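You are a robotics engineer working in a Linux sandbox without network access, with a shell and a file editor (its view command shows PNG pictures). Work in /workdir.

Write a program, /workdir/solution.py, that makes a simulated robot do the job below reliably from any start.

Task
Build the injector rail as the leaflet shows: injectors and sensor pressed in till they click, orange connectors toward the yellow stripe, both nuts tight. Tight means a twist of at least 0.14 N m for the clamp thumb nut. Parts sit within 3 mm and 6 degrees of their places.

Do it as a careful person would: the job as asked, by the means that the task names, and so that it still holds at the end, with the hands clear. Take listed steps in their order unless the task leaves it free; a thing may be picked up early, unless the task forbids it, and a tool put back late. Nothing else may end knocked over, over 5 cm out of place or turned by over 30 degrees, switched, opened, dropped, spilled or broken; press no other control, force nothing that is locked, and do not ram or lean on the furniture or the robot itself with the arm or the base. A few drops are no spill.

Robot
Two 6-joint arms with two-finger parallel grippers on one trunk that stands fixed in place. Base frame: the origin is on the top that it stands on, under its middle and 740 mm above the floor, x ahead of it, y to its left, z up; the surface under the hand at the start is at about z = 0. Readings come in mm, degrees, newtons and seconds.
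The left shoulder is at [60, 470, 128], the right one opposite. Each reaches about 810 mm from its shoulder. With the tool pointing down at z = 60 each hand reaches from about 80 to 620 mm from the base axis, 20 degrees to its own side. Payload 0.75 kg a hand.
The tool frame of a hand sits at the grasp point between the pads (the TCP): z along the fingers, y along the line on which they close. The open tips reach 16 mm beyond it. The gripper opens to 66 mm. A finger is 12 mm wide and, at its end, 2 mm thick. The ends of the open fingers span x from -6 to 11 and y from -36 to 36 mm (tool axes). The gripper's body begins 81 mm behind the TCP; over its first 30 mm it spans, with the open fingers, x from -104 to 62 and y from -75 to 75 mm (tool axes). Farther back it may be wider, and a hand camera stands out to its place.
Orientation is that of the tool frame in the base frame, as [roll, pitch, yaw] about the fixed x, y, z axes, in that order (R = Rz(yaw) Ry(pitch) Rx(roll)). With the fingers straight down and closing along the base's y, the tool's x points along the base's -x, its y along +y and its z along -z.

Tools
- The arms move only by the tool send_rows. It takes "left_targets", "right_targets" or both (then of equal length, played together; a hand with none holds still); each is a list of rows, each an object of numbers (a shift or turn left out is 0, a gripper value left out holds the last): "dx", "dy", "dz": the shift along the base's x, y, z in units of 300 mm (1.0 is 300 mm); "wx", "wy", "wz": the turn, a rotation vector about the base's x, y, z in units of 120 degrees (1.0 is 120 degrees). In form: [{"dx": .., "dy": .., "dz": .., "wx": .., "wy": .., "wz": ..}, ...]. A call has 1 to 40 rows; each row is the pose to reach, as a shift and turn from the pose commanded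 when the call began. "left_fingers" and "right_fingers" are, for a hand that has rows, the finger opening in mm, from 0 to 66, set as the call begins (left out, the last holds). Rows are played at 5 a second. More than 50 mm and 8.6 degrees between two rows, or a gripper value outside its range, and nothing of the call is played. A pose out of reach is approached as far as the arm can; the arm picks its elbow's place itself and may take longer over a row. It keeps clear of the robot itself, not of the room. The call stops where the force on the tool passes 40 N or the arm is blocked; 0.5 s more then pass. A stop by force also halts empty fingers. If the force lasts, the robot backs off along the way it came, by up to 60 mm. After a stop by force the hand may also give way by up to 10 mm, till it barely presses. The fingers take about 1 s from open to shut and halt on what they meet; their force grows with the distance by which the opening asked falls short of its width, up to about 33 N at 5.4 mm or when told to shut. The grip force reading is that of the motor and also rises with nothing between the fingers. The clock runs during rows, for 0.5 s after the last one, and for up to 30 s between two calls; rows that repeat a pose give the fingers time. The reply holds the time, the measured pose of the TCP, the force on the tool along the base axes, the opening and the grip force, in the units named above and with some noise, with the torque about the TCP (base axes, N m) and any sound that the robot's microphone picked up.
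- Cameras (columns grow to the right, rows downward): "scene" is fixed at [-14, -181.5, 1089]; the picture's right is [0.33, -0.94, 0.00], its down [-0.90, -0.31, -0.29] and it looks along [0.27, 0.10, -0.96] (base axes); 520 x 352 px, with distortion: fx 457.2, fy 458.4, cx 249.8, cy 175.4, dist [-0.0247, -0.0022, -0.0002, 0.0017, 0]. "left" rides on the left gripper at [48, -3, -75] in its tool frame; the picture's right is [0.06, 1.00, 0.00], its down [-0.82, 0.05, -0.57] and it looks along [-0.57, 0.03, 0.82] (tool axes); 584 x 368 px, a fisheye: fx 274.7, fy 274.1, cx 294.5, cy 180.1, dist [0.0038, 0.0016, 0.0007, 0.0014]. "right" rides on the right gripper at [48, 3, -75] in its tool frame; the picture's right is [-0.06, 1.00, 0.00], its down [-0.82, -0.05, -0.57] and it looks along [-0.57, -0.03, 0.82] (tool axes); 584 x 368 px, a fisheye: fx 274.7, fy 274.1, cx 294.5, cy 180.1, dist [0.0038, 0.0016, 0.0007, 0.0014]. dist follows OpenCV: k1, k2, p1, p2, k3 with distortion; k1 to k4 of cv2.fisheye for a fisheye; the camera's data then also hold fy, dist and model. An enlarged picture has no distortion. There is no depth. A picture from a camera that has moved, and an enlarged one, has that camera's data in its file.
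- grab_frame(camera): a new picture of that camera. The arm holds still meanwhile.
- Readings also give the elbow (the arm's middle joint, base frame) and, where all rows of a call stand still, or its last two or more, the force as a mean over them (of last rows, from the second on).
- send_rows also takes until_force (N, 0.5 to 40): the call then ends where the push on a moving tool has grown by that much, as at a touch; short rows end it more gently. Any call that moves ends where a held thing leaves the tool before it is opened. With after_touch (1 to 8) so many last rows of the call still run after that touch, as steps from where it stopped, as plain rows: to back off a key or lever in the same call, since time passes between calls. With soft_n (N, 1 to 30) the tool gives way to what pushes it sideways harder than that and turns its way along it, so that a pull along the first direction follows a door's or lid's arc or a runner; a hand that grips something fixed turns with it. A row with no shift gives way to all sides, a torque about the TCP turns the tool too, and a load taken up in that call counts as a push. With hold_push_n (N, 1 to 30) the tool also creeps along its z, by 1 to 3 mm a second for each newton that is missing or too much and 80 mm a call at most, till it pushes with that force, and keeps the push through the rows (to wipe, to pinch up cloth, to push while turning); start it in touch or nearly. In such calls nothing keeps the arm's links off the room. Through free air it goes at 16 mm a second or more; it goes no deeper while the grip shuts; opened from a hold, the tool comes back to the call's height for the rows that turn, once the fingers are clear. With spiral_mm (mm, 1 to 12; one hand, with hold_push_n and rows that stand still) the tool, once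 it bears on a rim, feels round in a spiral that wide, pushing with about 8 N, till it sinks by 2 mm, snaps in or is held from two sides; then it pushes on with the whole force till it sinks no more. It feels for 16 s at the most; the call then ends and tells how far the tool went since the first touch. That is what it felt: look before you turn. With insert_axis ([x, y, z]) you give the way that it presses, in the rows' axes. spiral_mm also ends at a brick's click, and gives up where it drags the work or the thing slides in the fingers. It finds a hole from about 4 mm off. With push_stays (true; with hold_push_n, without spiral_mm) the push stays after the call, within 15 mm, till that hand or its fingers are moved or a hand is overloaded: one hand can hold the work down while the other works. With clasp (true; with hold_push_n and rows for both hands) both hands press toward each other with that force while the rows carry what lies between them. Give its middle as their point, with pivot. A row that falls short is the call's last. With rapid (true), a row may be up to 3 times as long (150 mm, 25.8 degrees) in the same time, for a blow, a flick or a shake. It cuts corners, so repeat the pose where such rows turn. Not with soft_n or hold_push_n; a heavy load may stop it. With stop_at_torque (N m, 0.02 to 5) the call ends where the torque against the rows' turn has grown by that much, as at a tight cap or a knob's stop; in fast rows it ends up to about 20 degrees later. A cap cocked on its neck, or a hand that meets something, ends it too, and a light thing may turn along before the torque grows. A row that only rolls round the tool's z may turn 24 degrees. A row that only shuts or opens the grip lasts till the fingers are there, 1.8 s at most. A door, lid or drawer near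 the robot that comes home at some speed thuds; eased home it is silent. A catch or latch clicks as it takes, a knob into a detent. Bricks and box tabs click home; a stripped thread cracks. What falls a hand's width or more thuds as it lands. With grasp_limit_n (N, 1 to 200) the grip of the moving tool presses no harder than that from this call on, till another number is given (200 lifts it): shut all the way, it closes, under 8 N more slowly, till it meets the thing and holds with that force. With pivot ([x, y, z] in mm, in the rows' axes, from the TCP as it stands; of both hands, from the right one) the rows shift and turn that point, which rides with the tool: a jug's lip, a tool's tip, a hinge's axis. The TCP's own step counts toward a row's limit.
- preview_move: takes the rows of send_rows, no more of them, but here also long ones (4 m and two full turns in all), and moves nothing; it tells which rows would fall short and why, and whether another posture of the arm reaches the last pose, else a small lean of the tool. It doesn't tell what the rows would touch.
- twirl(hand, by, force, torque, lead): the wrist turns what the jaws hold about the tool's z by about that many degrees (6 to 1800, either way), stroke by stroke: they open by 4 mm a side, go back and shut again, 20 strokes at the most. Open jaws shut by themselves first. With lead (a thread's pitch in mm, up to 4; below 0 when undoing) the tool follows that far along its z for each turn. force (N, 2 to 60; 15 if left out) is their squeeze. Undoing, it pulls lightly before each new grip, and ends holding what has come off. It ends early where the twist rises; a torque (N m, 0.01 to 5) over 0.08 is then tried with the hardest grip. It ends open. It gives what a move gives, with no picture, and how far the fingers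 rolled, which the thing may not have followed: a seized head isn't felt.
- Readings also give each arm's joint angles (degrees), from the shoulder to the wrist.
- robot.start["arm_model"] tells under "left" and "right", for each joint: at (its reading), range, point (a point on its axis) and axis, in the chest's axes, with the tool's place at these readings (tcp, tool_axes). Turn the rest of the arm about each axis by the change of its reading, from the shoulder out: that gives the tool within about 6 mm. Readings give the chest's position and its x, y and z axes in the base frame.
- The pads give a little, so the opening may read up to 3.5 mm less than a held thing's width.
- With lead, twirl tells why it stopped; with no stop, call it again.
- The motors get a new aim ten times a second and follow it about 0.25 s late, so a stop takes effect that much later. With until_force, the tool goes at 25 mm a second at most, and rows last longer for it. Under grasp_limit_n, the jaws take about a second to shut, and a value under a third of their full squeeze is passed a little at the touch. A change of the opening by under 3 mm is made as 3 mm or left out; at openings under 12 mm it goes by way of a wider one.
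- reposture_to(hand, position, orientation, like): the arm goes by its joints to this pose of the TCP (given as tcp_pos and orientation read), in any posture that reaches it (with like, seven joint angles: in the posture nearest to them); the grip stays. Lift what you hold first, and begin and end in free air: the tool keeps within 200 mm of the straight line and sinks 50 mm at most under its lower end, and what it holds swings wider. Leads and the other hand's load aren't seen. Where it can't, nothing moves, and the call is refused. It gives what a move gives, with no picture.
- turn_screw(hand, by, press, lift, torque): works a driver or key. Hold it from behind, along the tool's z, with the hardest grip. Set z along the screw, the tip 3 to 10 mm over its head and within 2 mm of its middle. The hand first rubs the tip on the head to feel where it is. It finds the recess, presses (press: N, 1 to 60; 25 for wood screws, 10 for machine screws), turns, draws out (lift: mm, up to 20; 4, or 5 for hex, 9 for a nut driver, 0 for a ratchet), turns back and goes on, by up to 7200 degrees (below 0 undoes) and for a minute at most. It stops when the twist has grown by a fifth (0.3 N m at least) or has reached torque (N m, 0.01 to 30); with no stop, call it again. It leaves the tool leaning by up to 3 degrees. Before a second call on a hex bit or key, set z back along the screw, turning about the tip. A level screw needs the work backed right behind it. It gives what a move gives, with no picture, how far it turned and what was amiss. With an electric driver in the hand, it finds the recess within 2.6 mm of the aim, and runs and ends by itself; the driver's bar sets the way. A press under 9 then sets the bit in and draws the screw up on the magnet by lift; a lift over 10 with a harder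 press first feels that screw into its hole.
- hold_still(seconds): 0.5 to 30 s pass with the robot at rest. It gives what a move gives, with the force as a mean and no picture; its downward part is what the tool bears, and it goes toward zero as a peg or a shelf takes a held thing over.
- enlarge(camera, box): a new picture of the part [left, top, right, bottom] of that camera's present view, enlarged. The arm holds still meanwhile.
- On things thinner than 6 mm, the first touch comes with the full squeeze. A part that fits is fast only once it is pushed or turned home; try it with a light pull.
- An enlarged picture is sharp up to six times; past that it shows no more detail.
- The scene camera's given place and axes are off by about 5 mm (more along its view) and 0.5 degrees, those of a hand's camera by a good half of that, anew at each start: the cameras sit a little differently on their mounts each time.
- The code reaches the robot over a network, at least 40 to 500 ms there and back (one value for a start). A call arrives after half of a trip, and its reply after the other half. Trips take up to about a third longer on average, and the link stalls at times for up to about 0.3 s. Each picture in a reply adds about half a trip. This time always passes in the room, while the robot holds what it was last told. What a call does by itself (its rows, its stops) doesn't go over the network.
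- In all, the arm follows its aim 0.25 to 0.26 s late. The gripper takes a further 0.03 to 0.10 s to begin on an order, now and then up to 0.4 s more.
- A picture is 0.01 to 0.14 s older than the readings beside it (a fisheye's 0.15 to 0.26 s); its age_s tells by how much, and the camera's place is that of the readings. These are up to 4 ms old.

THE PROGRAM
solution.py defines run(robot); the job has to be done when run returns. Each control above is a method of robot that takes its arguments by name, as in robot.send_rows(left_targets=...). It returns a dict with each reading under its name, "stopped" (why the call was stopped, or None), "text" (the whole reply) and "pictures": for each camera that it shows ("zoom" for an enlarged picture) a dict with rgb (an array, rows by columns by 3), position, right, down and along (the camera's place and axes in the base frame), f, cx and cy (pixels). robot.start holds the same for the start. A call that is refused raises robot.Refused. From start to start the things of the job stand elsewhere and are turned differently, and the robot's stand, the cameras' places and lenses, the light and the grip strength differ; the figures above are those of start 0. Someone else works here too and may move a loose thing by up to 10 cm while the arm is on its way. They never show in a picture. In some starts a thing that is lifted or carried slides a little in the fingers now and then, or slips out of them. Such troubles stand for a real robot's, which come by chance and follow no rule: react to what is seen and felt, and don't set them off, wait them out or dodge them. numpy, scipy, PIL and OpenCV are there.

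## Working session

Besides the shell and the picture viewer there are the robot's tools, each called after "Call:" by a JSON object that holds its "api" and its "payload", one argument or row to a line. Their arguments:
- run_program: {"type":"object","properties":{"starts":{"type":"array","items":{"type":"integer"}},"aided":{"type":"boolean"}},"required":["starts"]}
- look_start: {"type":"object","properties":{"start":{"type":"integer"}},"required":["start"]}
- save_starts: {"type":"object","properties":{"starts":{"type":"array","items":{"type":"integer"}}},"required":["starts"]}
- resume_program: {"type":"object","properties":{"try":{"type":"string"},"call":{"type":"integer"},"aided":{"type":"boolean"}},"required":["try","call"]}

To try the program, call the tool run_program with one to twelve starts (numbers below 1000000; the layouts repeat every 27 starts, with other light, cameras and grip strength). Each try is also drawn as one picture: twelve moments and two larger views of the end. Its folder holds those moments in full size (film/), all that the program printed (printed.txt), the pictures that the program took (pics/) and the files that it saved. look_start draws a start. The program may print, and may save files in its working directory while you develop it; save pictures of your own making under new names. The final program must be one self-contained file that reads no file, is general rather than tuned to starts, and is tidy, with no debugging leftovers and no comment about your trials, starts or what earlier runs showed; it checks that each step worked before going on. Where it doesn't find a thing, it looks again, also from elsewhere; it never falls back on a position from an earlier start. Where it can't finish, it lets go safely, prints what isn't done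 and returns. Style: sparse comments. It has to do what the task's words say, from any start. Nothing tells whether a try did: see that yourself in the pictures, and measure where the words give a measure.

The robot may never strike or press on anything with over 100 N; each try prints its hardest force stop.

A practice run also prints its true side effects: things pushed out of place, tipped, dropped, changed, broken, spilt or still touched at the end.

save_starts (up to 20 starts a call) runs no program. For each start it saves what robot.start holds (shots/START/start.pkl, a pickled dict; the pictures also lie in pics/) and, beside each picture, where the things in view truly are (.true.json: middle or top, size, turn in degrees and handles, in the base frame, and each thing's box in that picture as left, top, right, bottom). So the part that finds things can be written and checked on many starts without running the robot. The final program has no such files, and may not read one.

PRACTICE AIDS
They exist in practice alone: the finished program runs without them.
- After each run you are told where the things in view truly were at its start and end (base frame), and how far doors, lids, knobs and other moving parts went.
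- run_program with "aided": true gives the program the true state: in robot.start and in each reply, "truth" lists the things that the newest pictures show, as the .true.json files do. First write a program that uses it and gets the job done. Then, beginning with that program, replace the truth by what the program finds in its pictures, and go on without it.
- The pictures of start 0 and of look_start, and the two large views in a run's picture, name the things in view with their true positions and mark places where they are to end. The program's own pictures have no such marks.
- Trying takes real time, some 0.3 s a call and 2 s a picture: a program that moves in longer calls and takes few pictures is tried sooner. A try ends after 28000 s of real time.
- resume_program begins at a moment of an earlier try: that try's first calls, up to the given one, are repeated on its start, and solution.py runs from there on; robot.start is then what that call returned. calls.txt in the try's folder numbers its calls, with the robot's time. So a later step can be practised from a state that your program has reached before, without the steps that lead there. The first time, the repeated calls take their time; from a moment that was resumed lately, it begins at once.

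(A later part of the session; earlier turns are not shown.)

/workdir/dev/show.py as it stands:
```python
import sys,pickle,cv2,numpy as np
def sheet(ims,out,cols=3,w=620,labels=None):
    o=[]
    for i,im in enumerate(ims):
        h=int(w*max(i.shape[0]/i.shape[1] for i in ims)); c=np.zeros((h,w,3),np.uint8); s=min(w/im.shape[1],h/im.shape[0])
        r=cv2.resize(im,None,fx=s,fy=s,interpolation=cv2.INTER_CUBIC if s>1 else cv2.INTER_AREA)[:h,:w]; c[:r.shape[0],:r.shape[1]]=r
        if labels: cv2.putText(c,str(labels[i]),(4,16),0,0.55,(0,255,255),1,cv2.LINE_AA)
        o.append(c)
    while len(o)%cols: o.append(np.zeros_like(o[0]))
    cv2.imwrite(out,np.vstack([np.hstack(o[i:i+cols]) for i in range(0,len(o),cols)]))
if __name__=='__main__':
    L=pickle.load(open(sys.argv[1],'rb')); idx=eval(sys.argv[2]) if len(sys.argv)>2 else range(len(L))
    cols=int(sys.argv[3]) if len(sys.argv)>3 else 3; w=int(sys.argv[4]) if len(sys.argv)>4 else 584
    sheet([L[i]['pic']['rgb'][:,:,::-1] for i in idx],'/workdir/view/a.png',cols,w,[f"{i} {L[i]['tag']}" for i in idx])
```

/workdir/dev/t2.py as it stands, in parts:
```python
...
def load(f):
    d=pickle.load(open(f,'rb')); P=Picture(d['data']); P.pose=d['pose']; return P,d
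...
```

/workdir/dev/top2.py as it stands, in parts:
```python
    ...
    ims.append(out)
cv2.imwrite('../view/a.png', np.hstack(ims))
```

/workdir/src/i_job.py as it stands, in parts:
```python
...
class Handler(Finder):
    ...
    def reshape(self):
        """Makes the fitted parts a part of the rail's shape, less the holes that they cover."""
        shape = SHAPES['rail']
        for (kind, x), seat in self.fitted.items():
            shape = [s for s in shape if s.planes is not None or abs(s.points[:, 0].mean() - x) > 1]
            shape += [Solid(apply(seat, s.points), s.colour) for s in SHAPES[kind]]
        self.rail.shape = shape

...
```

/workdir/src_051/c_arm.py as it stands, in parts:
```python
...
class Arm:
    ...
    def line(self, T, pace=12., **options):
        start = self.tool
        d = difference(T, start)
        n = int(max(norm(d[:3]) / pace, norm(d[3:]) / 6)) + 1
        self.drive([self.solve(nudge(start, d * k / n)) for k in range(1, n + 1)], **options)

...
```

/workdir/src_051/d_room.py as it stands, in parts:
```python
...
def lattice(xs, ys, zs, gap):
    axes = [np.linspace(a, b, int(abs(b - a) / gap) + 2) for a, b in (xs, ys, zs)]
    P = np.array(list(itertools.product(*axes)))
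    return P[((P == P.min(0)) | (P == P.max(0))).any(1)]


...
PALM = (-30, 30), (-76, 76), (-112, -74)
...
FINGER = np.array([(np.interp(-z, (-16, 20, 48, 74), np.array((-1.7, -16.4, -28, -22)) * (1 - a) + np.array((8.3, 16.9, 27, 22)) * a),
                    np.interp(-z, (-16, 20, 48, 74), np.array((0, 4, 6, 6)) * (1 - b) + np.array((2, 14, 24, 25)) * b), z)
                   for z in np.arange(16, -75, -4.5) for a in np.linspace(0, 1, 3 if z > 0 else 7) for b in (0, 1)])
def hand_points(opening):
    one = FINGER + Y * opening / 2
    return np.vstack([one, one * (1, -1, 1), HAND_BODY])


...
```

Call:
{"api": "run_program", "payload": {
  "starts": [0,5,7,20]
}}

```text
start 0: the program ran to its end; ended at 53 s after 507 calls; force stops 0; side effects: none; picture: runs/056_start0/film.png
truly, at the start (base frame, mm): injector rail body middle [257.0, -194.0, 45.0], turned 92.0 degrees; injector seal middle [207.0, 30.0, 6.0], turned -76.0 degrees; injector seal middle [339.0, -23.0, 6.0], turned -82.0 degrees; injector seal middle [405.0, 183.0, 6.0], turned 69.0 degrees; injector seal middle [408.0, 8.0, 6.0], turned 157.0 degrees; clamp bar middle [84.0, -213.0, 4.0], turned -101.0 degrees; gas injector middle [350.0, 335.0, 10.0], turned 118.0 degrees; gas injector middle [433.0, 104.0, 10.0], turned -169.0 degrees; gas injector middle [191.0, 107.0, 10.0], turned 22.0 degrees; gas injector middle [394.0, -219.0, 10.0], turned -1.0 degrees; clamp thumb nut middle [278.0, -454.0, 8.0], turned 25.0 degrees; clamp thumb nut middle [305.0, -559.0, 8.0], turned -45.0 degrees; pressure sensor middle [413.0, -363.0, 11.0], turned -56.0 degrees; injector block middle [315.0, 150.0, 16.0], turned -90.0 degrees; leaflet middle [595.0, -192.0,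 133.0], turned -78.0 degrees; sensor block middle [360.0, -460.0, 10.0], turned -90.0 degrees
truly, at the end (base frame, mm): injector rail body middle [257.0, -194.0, 45.0], turned 92.0 degrees; injector seal middle [207.0, 30.0, 6.0], turned -76.0 degrees; injector seal middle [339.0, -23.0, 6.0], turned -82.0 degrees; injector seal middle [405.0, 183.0, 6.0], turned 69.0 degrees; injector seal middle [408.0, 8.0, 6.0], turned 157.0 degrees; clamp bar middle [84.0, -213.0, 4.0], turned -101.0 degrees; gas injector middle [350.0, 335.0, 10.0], turned 118.0 degrees; gas injector middle [433.0, 104.0, 10.0], turned -169.0 degrees; gas injector middle [191.0, 107.0, 10.0], turned 22.0 degrees; gas injector middle [394.0, -219.0, 10.0], turned -1.0 degrees; clamp thumb nut middle [278.0, -454.0, 8.0], turned 25.0 degrees; clamp thumb nut middle [305.0, -559.0, 8.0], turned -45.0 degrees; pressure sensor middle [413.0, -363.0, 11.0], turned -56.0 degrees; sensor block middle [360.0, -460.0, 10.0], turned -90.0 degrees; injector block middle [315.0, 150.0, 16.0], turned -90.0 degrees

start 5: the program ran to its end; ended at 40 s after 507 calls; force stops 0; side effects: none; picture: runs/056_start5/film.png
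truly, at the start (base frame, mm): injector rail body middle [224.0, -74.0, 45.0], turned -164.0 degrees; injector seal middle [271.0, 68.0, 6.0], turned 87.0 degrees; injector seal middle [39.0, 253.0, 6.0], turned 64.0 degrees; injector seal middle [218.0, 175.0, 6.0], turned -25.0 degrees; injector seal middle [259.0, 168.0, 6.0], turned 79.0 degrees; clamp bar middle [172.0, -287.0, 4.0], turned -134.0 degrees; gas injector middle [218.0, 272.0, 10.0], turned -17.0 degrees; gas injector middle [122.0, 302.0, 10.0], turned -24.0 degrees; gas injector middle [326.0, 83.0, 10.0], turned 172.0 degrees; gas injector middle [87.0, 187.0, 10.0], turned 122.0 degrees; clamp thumb nut middle [501.0, -265.0, 8.0], turned -139.0 degrees; clamp thumb nut middle [399.0, -221.0, 8.0], turned -12.0 degrees; pressure sensor middle [430.0, -13.0, 11.0], turned -9.0 degrees; injector block middle [315.0, 300.0, 16.0], turned -90.0 degrees; leaflet middle [596.0, 18.0, 133.0], turned -84.0 degrees; sensor block middle [360.0, -310.0, 10.0], turned -90.0 degrees
truly, at the end (base frame, mm): injector rail body middle [224.0, -74.0, 45.0], turned -164.0 degrees; injector seal middle [271.0, 68.0, 6.0], turned 87.0 degrees; injector seal middle [39.0, 253.0, 6.0], turned 64.0 degrees; injector seal middle [218.0, 175.0, 6.0], turned -25.0 degrees; injector seal middle [259.0, 168.0, 6.0], turned 79.0 degrees; clamp bar middle [172.0, -287.0, 4.0], turned -134.0 degrees; gas injector middle [218.0, 272.0, 10.0], turned -17.0 degrees; gas injector middle [122.0, 302.0, 10.0], turned -24.0 degrees; gas injector middle [326.0, 83.0, 10.0], turned 172.0 degrees; gas injector middle [87.0, 187.0, 10.0], turned 122.0 degrees; clamp thumb nut middle [501.0, -265.0, 8.0], turned -139.0 degrees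; clamp thumb nut middle [399.0, -221.0, 8.0], turned -12.0 degrees; pressure sensor middle [430.0, -13.0, 11.0], turned -9.0 degrees; injector block middle [315.0, 300.0, 16.0], turned -90.0 degrees; sensor block middle [360.0, -310.0, 10.0], turned -90.0 degrees

start 7: the program ran to its end; ended at 49 s after 507 calls; force stops 0; side effects: none; picture: runs/056_start7/film.png
truly, at the start (base frame, mm): injector rail body middle [259.0, 45.0, 45.0], turned -96.0 degrees; injector seal middle [399.0, 256.0, 6.0], turned 163.0 degrees; injector seal middle [464.0, 356.0, 6.0], turned 22.0 degrees; injector seal middle [463.0, 291.0, 6.0], turned -32.0 degrees; injector seal middle [193.0, 384.0, 6.0], turned -112.0 degrees; clamp bar middle [134.0, -289.0, 4.0], turned 130.0 degrees; gas injector middle [208.0, 479.0, 10.0], turned 69.0 degrees; gas injector middle [58.0, 328.0, 10.0], turned 52.0 degrees; gas injector middle [84.0, 208.0, 10.0], turned -162.0 degrees; gas injector middle [386.0, 49.0, 10.0], turned -53.0 degrees; clamp thumb nut middle [132.0, -40.0, 8.0], turned -110.0 degrees; clamp thumb nut middle [387.0, -173.0, 8.0], turned 28.0 degrees; pressure sensor middle [308.0, -163.0, 11.0], turned -81.0 degrees; sensor block middle [360.0, -260.0, 10.0], turned -90.0 degrees; injector block middle [315.0, 350.0, 16.0], turned -90.0 degrees; hose clip middle [660.0, 570.0, 6.0], turned -90.0 degrees
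truly, at the end (base frame, mm): injector rail body middle [259.0, 45.0, 45.0], turned -96.0 degrees; injector seal middle [399.0, 256.0, 6.0], turned 163.0 degrees; injector seal middle [464.0, 356.0, 6.0], turned 22.0 degrees; injector seal middle [463.0, 291.0, 6.0], turned -32.0 degrees; injector seal middle [193.0, 384.0, 6.0], turned -112.0 degrees; clamp bar middle [134.0, -289.0, 4.0], turned 130.0 degrees; gas injector middle [208.0, 479.0, 10.0], turned 69.0 degrees; gas injector middle [58.0, 328.0, 10.0], turned 52.0 degrees; gas injector middle [84.0, 208.0, 10.0], turned -162.0 degrees; gas injector middle [386.0, 49.0, 10.0], turned -53.0 degrees; clamp thumb nut middle [132.0, -40.0, 8.0], turned -110.0 degrees; clamp thumb nut middle [387.0, -173.0, 8.0], turned 28.0 degrees; pressure sensor middle [308.0, -163.0, 11.0], turned -81.0 degrees; injector block middle [315.0, 350.0, 16.0], turned -90.0 degrees; sensor block middle [360.0, -260.0, 10.0], turned -90.0 degrees

start 20: the program ran to its end; ended at 70 s after 507 calls; force stops 0; side effects: none; picture: runs/056_start20/film.png
truly, at the start (base frame, mm): injector rail body middle [270.0, -56.0, 45.0], turned -90.0 degrees; injector seal middle [23.0, 102.0, 6.0], turned 67.0 degrees; injector seal middle [159.0, 109.0, 6.0], turned 124.0 degrees; injector seal middle [373.0, 114.0, 6.0], turned 154.0 degrees; injector seal middle [382.0, -9.0, 6.0], turned -37.0 degrees; clamp bar middle [262.0, -334.0, 4.0], turned -104.0 degrees; gas injector middle [434.0, 241.0, 10.0], turned 58.0 degrees; gas injector middle [169.0, 280.0, 10.0], turned 153.0 degrees; gas injector middle [417.0, -123.0, 10.0], turned 11.0 degrees; gas injector middle [357.0, -127.0, 10.0],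 turned -66.0 degrees; clamp thumb nut middle [162.0, -95.0, 8.0], turned -133.0 degrees; clamp thumb nut middle [76.0, -234.0, 8.0], turned -168.0 degrees; pressure sensor middle [230.0, -459.0, 11.0], turned -173.0 degrees; sensor block middle [360.0, -360.0, 10.0], turned -90.0 degrees; leaflet middle [574.0, -102.0, 133.0], turned -94.0 degrees; injector block middle [315.0, 250.0, 16.0], turned -90.0 degrees
truly, at the end (base frame, mm): injector rail body middle [270.0, -56.0, 45.0], turned -90.0 degrees; injector seal middle [23.0, 102.0, 6.0], turned 67.0 degrees; injector seal middle [159.0, 109.0, 6.0], turned 124.0 degrees; injector seal middle [373.0, 114.0, 6.0], turned 154.0 degrees; injector seal middle [382.0, -9.0, 6.0], turned -37.0 degrees; clamp bar middle [262.0, -334.0, 4.0], turned -104.0 degrees; gas injector middle [434.0, 241.0, 10.0], turned 58.0 degrees; gas injector middle [169.0, 280.0, 10.0], turned 153.0 degrees; gas injector middle [417.0, -123.0, 10.0], turned 11.0 degrees; gas injector middle [357.0, -127.0, 10.0], turned -66.0 degrees; clamp thumb nut middle [162.0, -95.0, 8.0], turned -133.0 degrees; clamp thumb nut middle [76.0, -234.0, 8.0], turned -168.0 degrees; pressure sensor middle [230.0, -459.0, 11.0], turned -173.0 degrees; sensor block middle [360.0, -360.0, 10.0], turned -90.0 degrees; injector block middle [315.0, 250.0, 16.0], turned -90.0 degrees
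```

```bash
cd /workdir; cut -c1-900 runs/056_start0/out.txt; cd dev; cat > t5.py <<'E'
from lib import *
import re, collections
S = [x for f in glob.glob('/workdir/runs/056_*/samples.pkl') for x in pickle.load(open(f, 'rb'))]
print(collections.Counter(re.sub(r'-?[\d.]+', 'N', t)[:150] for _, _, t in S).most_common(14))
E
python3 t5.py
```

```text
[-5.61 -1.2  18.28 -0.29 -0.13 -0.48]  ['stopped', 'text', 'time_s', 'left_tcp_pos', 'left_orientation', 'left_force', 'left_ft_torque', 'left_opening', 'left_finger_force', 'left_joint angles', 'left_elbow', 'right_tcp_pos', 'right_orientation', 'right_force', 'right_ft_torque', 'right_opening', 'right_finger_force', 'right_joint angles', 'right_elbow', 'right hand out of reach, approached as far as the arm can', "right joints allow a turn about the tool's z of", 'chest position', 'chest axes', 'pictures']
[-0.51 -0.3  11.98  0.08  0.82 -0.52] 
[('every row is in reach', 1402), ("right hand would fall short: row N (row N: the arm would meet the robot's body; short by N mm and N degrees; no clear posture reaches the last pose fr", 327), ('right hand would fall short: row N, N (row N: joint N at its end (N is at the shoulder); short by N mm and N degrees; another posture of the arm reach', 130), ('right hand would fall short: row N, N, N (row N: joint N at its end (N is at the shoulder); short by N mm and N degrees; another posture of the arm re', 77), ('right hand would fall short: row N, N, N (row N: joint N at its end (N is at the shoulder); short by N mm and N degrees; no clear posture reaches the ', 22), ('right hand would fall short: row N, N (row N: joint N at its end (N is at the shoulder); short by N mm and N degrees; no clear posture reaches the las', 18), ('right hand would fall short: row N, N, N, N (row N: joint N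 at its end (N is at the shoulder); short by N mm and N degrees; another posture of the arm', 10), ('right hand would fall short: row N (row N: joint N at its end (N is at the shoulder); short by N mm and N degrees; another posture of the arm reaches ', 8), ('right hand would fall short: row N (row N: joint N at its end (N is at the shoulder); short by N mm and N degrees; no clear posture reaches the last p', 4), ('right hand would fall short: row N, N, N, N (row N: joint N at its end (N is at the shoulder); short by N mm and N degrees; no clear posture reaches t', 2)]
```

```bash
cd /workdir/dev; cat > t5.py <<'E'
from lib import *
from scipy.optimize import differential_evolution
S = [x for f in glob.glob('/workdir/runs/056_*/samples.pkl') for x in pickle.load(open(f, 'rb'))]
S = [(T, q, 'body' in t) for T, q, t in S if 'every row' in t or "row 7 (row 7: the arm would meet" in t]
T = np.array([s[0] for s in S]); bad = np.array([s[2] for s in S]); q = np.array([s[1] for s in S]); print(len(S), bad.sum())
base = np.array([60, -470, 0.])
groups = {'palm': lattice(*PALM, 12), 'cam': lattice((30, 63), (-10, 10), (-95, -66), 10), 'motor': lattice((-105, -40), (-23, 23), (-140, -80), 14), 'wrist': lattice((-35, 35), (-35, 35), (-230, -112), 20), 'finger': hand_points(27)[:2 * len(FINGER)]}
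W = {k: P @ T[:, :3, :3].swapaxes(1, 2) + T[:, None, :3, 3] - base for k, P in groups.items()}
R = {k: norm(w[..., :2], axis=-1) for k, w in W.items()}
def rmin(k, H): return np.where(W[k][..., 2] < H, R[k], 999).min(1)
for k in groups:
    print(k)
    for H in (40, 80, 100, 120, 140, 165, 190, 220):
        r = rmin(k, H); print('   H', H, 'good lowest', np.sort(r[~bad])[[0, 2, 6, 15]].round(), 'bad explained', (r[bad] < np.sort(r[~bad])[1]).sum())
old = rmin('palm', 168) < 118; print('old: missed', (bad & ~old).sum(), 'false', (~bad & old).sum())
E
python3 t5.py
```

```text
1729 327
palm
   H 40 good lowest [ 98. 119. 130. 145.] bad explained 5
   H 80 good lowest [ 97.  98. 102. 108.] bad explained 51
   H 100 good lowest [73. 76. 81. 88.] bad explained 7
   H 120 good lowest [72. 74. 78. 79.] bad explained 21
   H 140 good lowest [70. 71. 75. 77.] bad explained 12
   H 165 good lowest [70. 71. 74. 76.] bad explained 14
   H 190 good lowest [70. 71. 74. 76.] bad explained 14
   H 220 good lowest [70. 71. 74. 76.] bad explained 14
cam
   H 40 good lowest [127. 131. 151. 182.] bad explained 5
   H 80 good lowest [ 87. 102. 109. 119.] bad explained 17
   H 100 good lowest [79. 81. 88. 92.] bad explained 13
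   H 120 good lowest [75. 76. 81. 85.] bad explained 11
   H 140 good lowest [74. 76. 80. 83.] bad explained 14
   H 165 good lowest [74. 76. 80. 83.] bad explained 15
   H 190 good lowest [74. 76. 80. 83.] bad explained 15
   H 220 good lowest [74. 76. 80. 83.] bad explained 15
motor
   H 40 good lowest [125. 136. 163. 190.] bad explained 11
   H 80 good lowest [ 79. 100. 114. 126.] bad explained 10
   H 100 good lowest [ 75.  85.  90. 105.] bad explained 7
   H 120 good lowest [73. 74. 79. 85.] bad explained 3
   H 140 good lowest [70. 71. 74. 80.] bad explained 2
   H 165 good lowest [70. 71. 73. 77.] bad explained 1
   H 190 good lowest [70. 70. 72. 76.] bad explained 1
   H 220 good lowest [70. 70. 72. 76.] bad explained 1
wrist
   H 40 good lowest [999. 999. 999. 999.] bad explained 0
   H 80 good lowest [134. 142. 148. 174.] bad explained 9
   H 100 good lowest [109. 113. 121. 138.] bad explained 11
   H 120 good lowest [ 98. 105. 109. 118.] bad explained 18
   H 140 good lowest [ 81.  88.  96. 101.] bad explained 7
   H 165 good lowest [79. 81. 85. 94.] bad explained 2
   H 190 good lowest [73. 76. 79. 88.] bad explained 5
   H 220 good lowest [65. 67. 74. 82.] bad explained 1
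finger
   H 40 good lowest [105. 108. 112. 115.] bad explained 70
   H 80 good lowest [103. 105. 108. 110.] bad explained 122
   H 100 good lowest [ 98. 102. 105. 108.] bad explained 86
   H 120 good lowest [ 97.  99. 103. 107.] bad explained 67
   H 140 good lowest [ 97.  99. 103. 107.] bad explained 67
   H 165 good lowest [ 97.  99. 103. 107.] bad explained 67
   H 190 good lowest [ 97.  99. 103. 107.] bad explained 67
   H 220 good lowest [ 97.  99. 103. 107.] bad explained 67
old: missed 57 false 430
```

```bash
cd /workdir/dev; cat >> t5.py <<'E'
keys = list(groups)
def sd_cyl(r, z, R0, H): 
    a, b = r - R0, z - H
    return np.minimum(np.maximum(a, b), 0) + np.hypot(a.clip(0), b.clip(0))
sub = {k: (R[k][:, ::1].astype('f4'), W[k][..., 2].astype('f4'), np.abs(W[k][..., :2]).max(-1).astype('f4')) for k in keys}
# keep only the 40 nearest points of each group
for k in keys:
    r, z, b = sub[k]; i = np.argsort(r + .5 * z, 1)[:, :70]; sub[k] = tuple(np.take_along_axis(a, i, 1) for a in (r, z, b))
def dist(p, square):
    return np.min([np.minimum(sd_cyl(sub[k][2 * square], sub[k][1], p[0], p[1]), sd_cyl(sub[k][0], sub[k][1], p[2], p[3])).min(1) - m for k, m in zip(keys, p[4:])], 0)
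def loss(p, square): return np.mean(1 / (1 + np.exp((dist(p, square) * np.where(bad, -1, 1)).clip(-60, 60) / 2)))
for square in (0, 1):
    r = differential_evolution(loss, [(60, 130), (0, 120), (30, 110), (60, 220)] + [(-25, 45)] * 5, args=(square,), maxiter=40, popsize=8, seed=1, polish=False)
    d = dist(r.x, square); print(square, r.x, 'missed', (bad & (d > 0)).sum(), np.sort(d[bad])[-12:], 'false', (~bad & (d < 0)).sum(), np.sort(d[~bad])[:12])
E
time python3 t5.py | tail -2; nproc
```

```text
0 [103.5   70.78  40.5  112.77   6.18   6.57   3.63  -3.84  10.45] missed 41 [ 5.94  5.99  6.64  6.78  6.81  7.02  7.45  7.5   8.17  9.74  9.85 10.9 ] false 49 [-11.98 -11.46  -9.74  -9.6   -9.32  -8.47  -7.51  -7.4   -7.02  -5.7   -5.53  -4.99]
1 [ 65.41  34.03 100.14  73.22   7.97   4.3    8.63  17.79  13.21] missed 37 [4.59 4.92 5.   5.25 5.34 5.74 5.93 6.65 6.9  7.72 8.09 9.27] false 51 [-10.42  -9.9   -9.61  -8.97  -8.73  -7.89  -7.55  -6.96  -6.93  -6.89  -6.43  -5.75]
2
real	1m56.176s
user	1m56.076s
sys	0m0.120s
```

```bash
cd /workdir/dev; cat > t6.py <<'E'
from lib import *
import matplotlib; matplotlib.use('Agg'); import matplotlib.pyplot as plt
S = [x for f in glob.glob('/workdir/runs/056_*/samples.pkl') for x in pickle.load(open(f, 'rb'))]
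S = [(T, q, 'body' in t) for T, q, t in S if 'every row' in t or "row 7 (row 7: the arm would meet" in t]
T = np.array([s[0] for s in S]); bad = np.array([s[2] for s in S])
W = hand_points(27) @ T[:, :3, :3].swapaxes(1, 2) + T[:, None, :3, 3] - (60, -470, 0)
G = W[~bad].reshape(-1, 3); r = norm(G[:, :2], axis=1); G = G[r < 135]; r = r[r < 135]
f, a = plt.subplots(2, 3, figsize=(18, 12)); a = a.ravel()
a[0].plot(r, G[:, 2], ',' if len(r) > 1e5 else '.', ms=1); a[0].set_ylim(0, 220); a[0].grid()
for ax, (z0, z1) in zip(a[1:], ((0, 25), (25, 50), (50, 75), (75, 100), (100, 170))):
    m = (G[:, 2] > z0) & (G[:, 2] < z1); ax.plot(G[m, 0], G[m, 1], '.', ms=1); ax.set_title(str((z0, z1))); ax.set_aspect(1); ax.set_xlim(-135, 135); ax.set_ylim(-135, 135); ax.grid()
plt.tight_layout(); plt.savefig('../view/a.png', dpi=80)
E
python3 t6.py
```

```text
Traceback (most recent call last):
  File "/workdir/dev/t6.py", line 2, in <module>
    import matplotlib; matplotlib.use('Agg'); import matplotlib.pyplot as plt
    ^^^^^^^^^^^^^^^^^
ModuleNotFoundError: No module named 'matplotlib'
```

View /workdir/view/a.png

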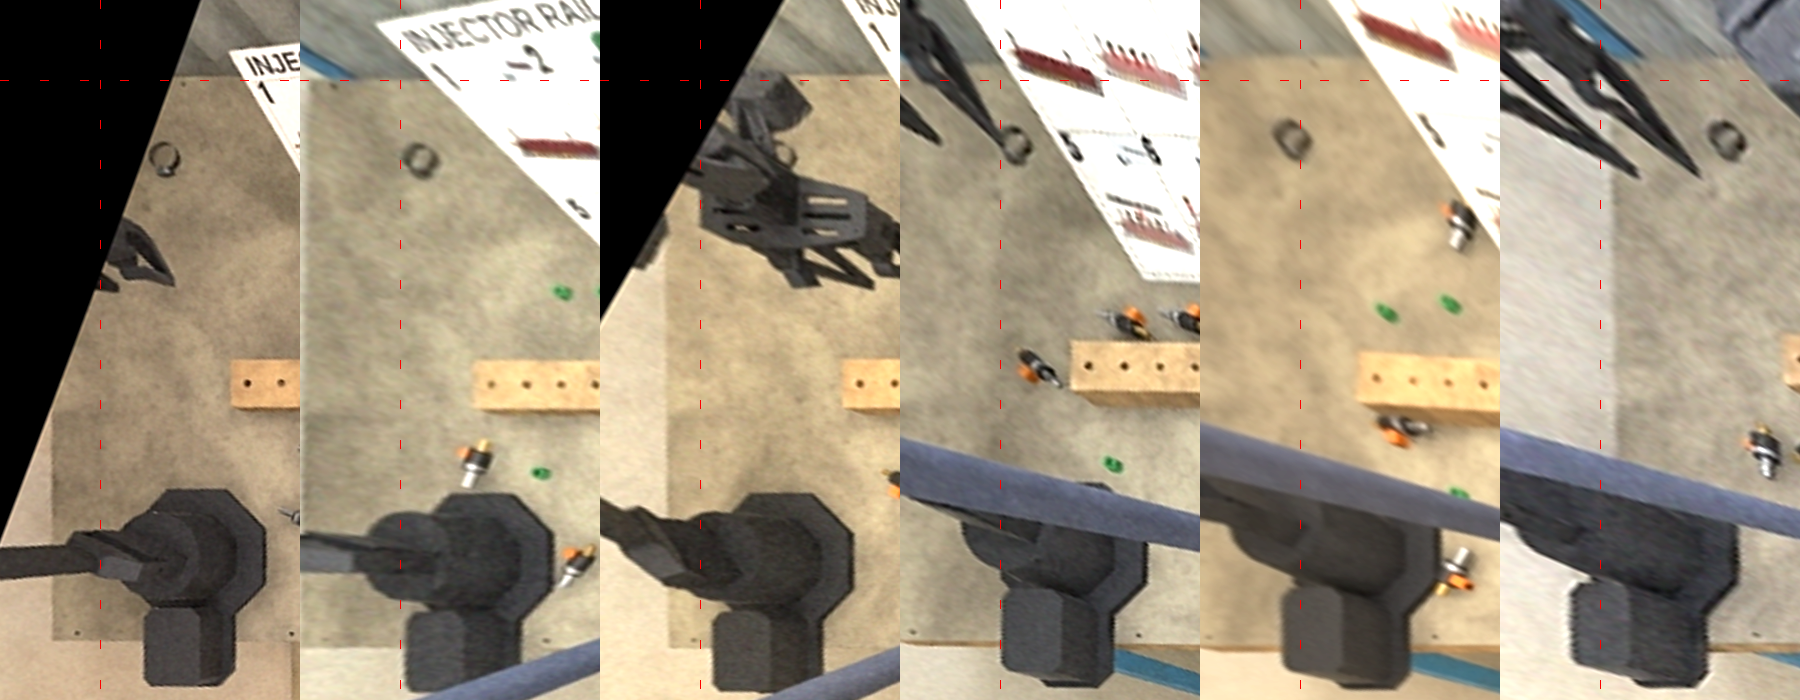

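```bash
cd /workdir/dev; cat > t6.py <<'E'
from lib import *
S = [x for f in glob.glob('/workdir/runs/056_*/samples.pkl') for x in pickle.load(open(f, 'rb'))]
S = [(T, q, 'body' in t) for T, q, t in S if 'every row' in t or "row 7 (row 7: the arm would meet" in t]
T = np.array([s[0] for s in S]); bad = np.array([s[2] for s in S])
W = hand_points(27) @ T[:, :3, :3].swapaxes(1, 2) + T[:, None, :3, 3] - (60, -470, 0)
G = W[~bad].reshape(-1, 3); r = norm(G[:, :2], axis=1); G = G[r < 140]; r = r[r < 140]
def plot(x, y, title, x0, y0):
    im = np.full((420, 420, 3), 255, 'u1')
    for v in range(-200, 300, 20):
        cv2.line(im, (int((v - x0) * 1.5), 0), (int((v - x0) * 1.5), 420), (200, 200, 255) if v % 100 else (0, 0, 255)); cv2.line(im, (0, 419 - int((v - y0) * 1.5)), (420, 419 - int((v - y0) * 1.5)), (200, 200, 255) if v % 100 else (0, 0, 255))
    im[(419 - (y - y0) * 1.5).clip(0, 419).astype(int), ((x - x0) * 1.5).clip(0, 419).astype(int)] = 0
    cv2.putText(im, title, (5, 20), 0, .6, (255, 0, 0)); return im
ims = [plot(r, G[:, 2], 'r-z', -20, -20)]
for z0, z1 in ((0, 25), (25, 50), (50, 75), (75, 100), (100, 170)):
    m = (G[:, 2] > z0) & (G[:, 2] < z1); ims.append(plot(G[m, 0], G[m, 1], str((z0, z1)), -140, -140))
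cv2.imwrite('../view/a.png', np.vstack([np.hstack(ims[:3]), np.hstack(ims[3:])]))
E
python3 t6.py
```

```text
(no output)
```

View /workdir/view/a.png

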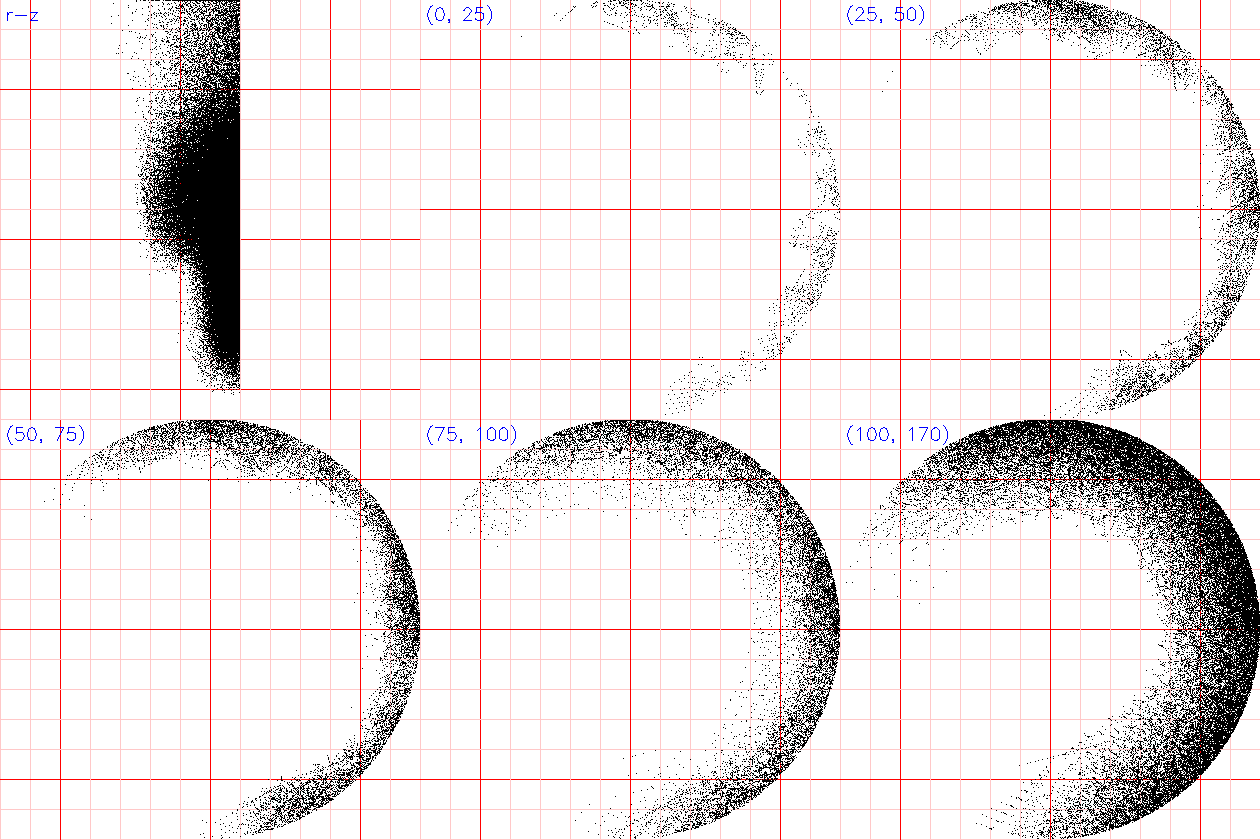

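```bash
cd /workdir/dev; ls; cat t3.py | head -40; cat ed.py; cat s.py; cat seals.py
```

```text
__pycache__
build.sh
c1.py
d1.py
devkit.py
ed.py
ex.py
fingpics.pkl
fits.pkl
h1.py
kin.py
lay.py
lib.py
m1.py
p.sh
raw.py
s.py
seals.py
sh.py
shape.py
sheet.py
show.py
t1.py
t10.py
t11.py
t12.py
t13.py
t14.py
t15.py
t2.py
t3.py
t4.py
t5.py
t6.py
t7.py
t8.py
t9.py
top.py
top2.py
vis.py
x0.py
x1.py
x10.py
x11.py
x2.py
x3.py
x4.py
x5.py
x6.py
x7.py
x8.py
x9.py
from lib import *
for run,kind,h,step in (('052_start4','injector',40.5,15),('052_start8','injector',40.5,15),('052_start26','injector',40.5,15),('052_start16','bar',90,180)):
    J=job(run); thing=J.of(kind)[0]; x=J.vacant(kind)[0]
    print('==',run,'rail',J.rail.T[:3,3],heading(J.rail.T[:3,0]),'x',x,'thing',thing.middle,thing.T[:3,2],list(J.fitted))
    targets=J.rail.T@np.array(turned(shift(x,0,h),step)); op=GRIPS[kind][2]
    for arm in J.arms:
        pk=[(J.strain(arm,thing.T@G),J.crowding(thing.T@G,op,thing)) for G,c in grasps(kind,thing.T)]
        print(arm.side,'pick reach',sum(a<np.inf for a,b in pk),'free',sum(a+b<np.inf for a,b in pk),'of',len(pk))
        ok=[];n=0
        for G,c in grasps(kind,thing.T)[::1]:
            st=J.strain(arm,targets@G,True)
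            for k in np.flatnonzero(st<np.inf):
                n+=1; cr=J.crowding(targets[k]@G,op-3,thing)
                if cr<np.inf: ok.append((st[k]+cr+c,between(G[:3,2],-Z),heading((inv(J.rail.T)@targets[k]@G)[:3,2])))
        print('   place reach',n,'free',len(ok),np.array(sorted(ok)[:3]).tolist() and np.array(sorted(ok)[:3]).round(1).tolist())
    print('  spots',J.free_spots(thing,targets[0,:3,3]))
def sub(path, a, b, n=1):
    path = '/workdir/src/' + path
    s = open(path).read(); assert s.count(a) == n, (path, a, s.count(a)); open(path, 'w').write(s.replace(a, b))
def between_marks(path, a, b, new):
    path = '/workdir/src/' + path
    s = open(path).read(); assert s.count(a) == 1, (a, s.count(a)); i = s.index(a); j = s.index(b, i + 1) if b else len(s)
    open(path, 'w').write(s[:i] + new + s[j:])
#!/usr/bin/env python3
# summary of the last N runs
import sys, glob, re, os
runs = sorted(glob.glob('/workdir/runs/*'))
n = int(sys.argv[1]) if len(sys.argv) > 1 else 1
for r in runs[-n:]:
    p = r + '/out.txt'
    if not os.path.exists(p): print(r, 'no out'); continue
    L = open(p).read().split('\n'); step = ''
    print('#####', os.path.basename(r), [l for l in L if l.startswith('SAVED')][-1:], 'DONE' if 'DONE' in L else 'NOT DONE', 'relays', sum(' relay ' in l for l in L))
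    for i, l in enumerate(L):
        if l.startswith('====='): step = l[6:]
        if re.search('TROUBLE|STOP(?! .*torque)|GONE|RAIL MOVED|Error|^NUT|replan', l): print('  ', i + 1, step, '|', l.strip()[:200])
import glob,re,sys,numpy as np
for r in sorted(glob.glob(f'/workdir/runs/{sys.argv[1]}*')):
    L=open(r+'/out.txt').read().split('\n'); cur=None
    for i,l in enumerate(L):
        if l.startswith('plan'):
            cur=None
            if l.startswith('plan seal'):
                v=[np.array(x.split(),float) for x in re.findall(r'\[([^\]]*)\]',l)]
                cur=dict(i=i+1,mode=l.split()[2][:3]+l.split()[3][0],lean=round(np.degrees(np.arccos(-v[5][2]))),low=[],ids=[],hold=[])
        if cur is None: continue
        m=re.search(r'#\d+ seal (\S+) \d+ \[([^\]]*)\]',l)
        if m: cur['ids'].append(m.group(2).split()[2])
        m=re.search(r'gripped \[([^\]]*)\].*open (\S+) (\S+)',l)
        if m: cur['grip']=(m.group(1).split()[2],m.group(2),m.group(3))
        m=re.search(r'firm (\S+) slid (\S+) \[([^\]]*)\]',l)
        if m: w=m.group(3).split(); cur['hold'].append('%s/%s(%.1f %.1f)'%(m.group(1)[1:],m.group(2)[1:],float(w[0]),float(w[2])))
        m=re.search(r'lower (\S+) .*F \[([^\]]*)\]',l)
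        if m: cur['low'].append(m.group(1)+'/'+m.group(2).split()[2])
        if l.startswith(('SEAL','TROUBLE')) or ' laid ' in l or 'GONE' in l or 'replan' in l:
            if l.startswith('SEAL'): w=np.array(re.search(r'\[([^\]]*)\]',l).group(1).split(),float); res='off %.1f dz %.1f tilt %.0f'%(np.hypot(*w[:2]),w[2],np.hypot(*w[3:5]))+' T'+l.split(',')[-1]
            else: res=l.strip()[-38:] if 'TROUBLE' in l else l.split()[0 if 'laid' not in l else 1]
            if 'GONE' not in l and 'replan' not in l: print(r[-2:],cur['i'],cur['mode'],cur['lean'],'z',cur['ids'][:1],'g',*cur.get('grip',''),*cur['hold'],'low',*cur['low'],'|',res)
            cur=None
```

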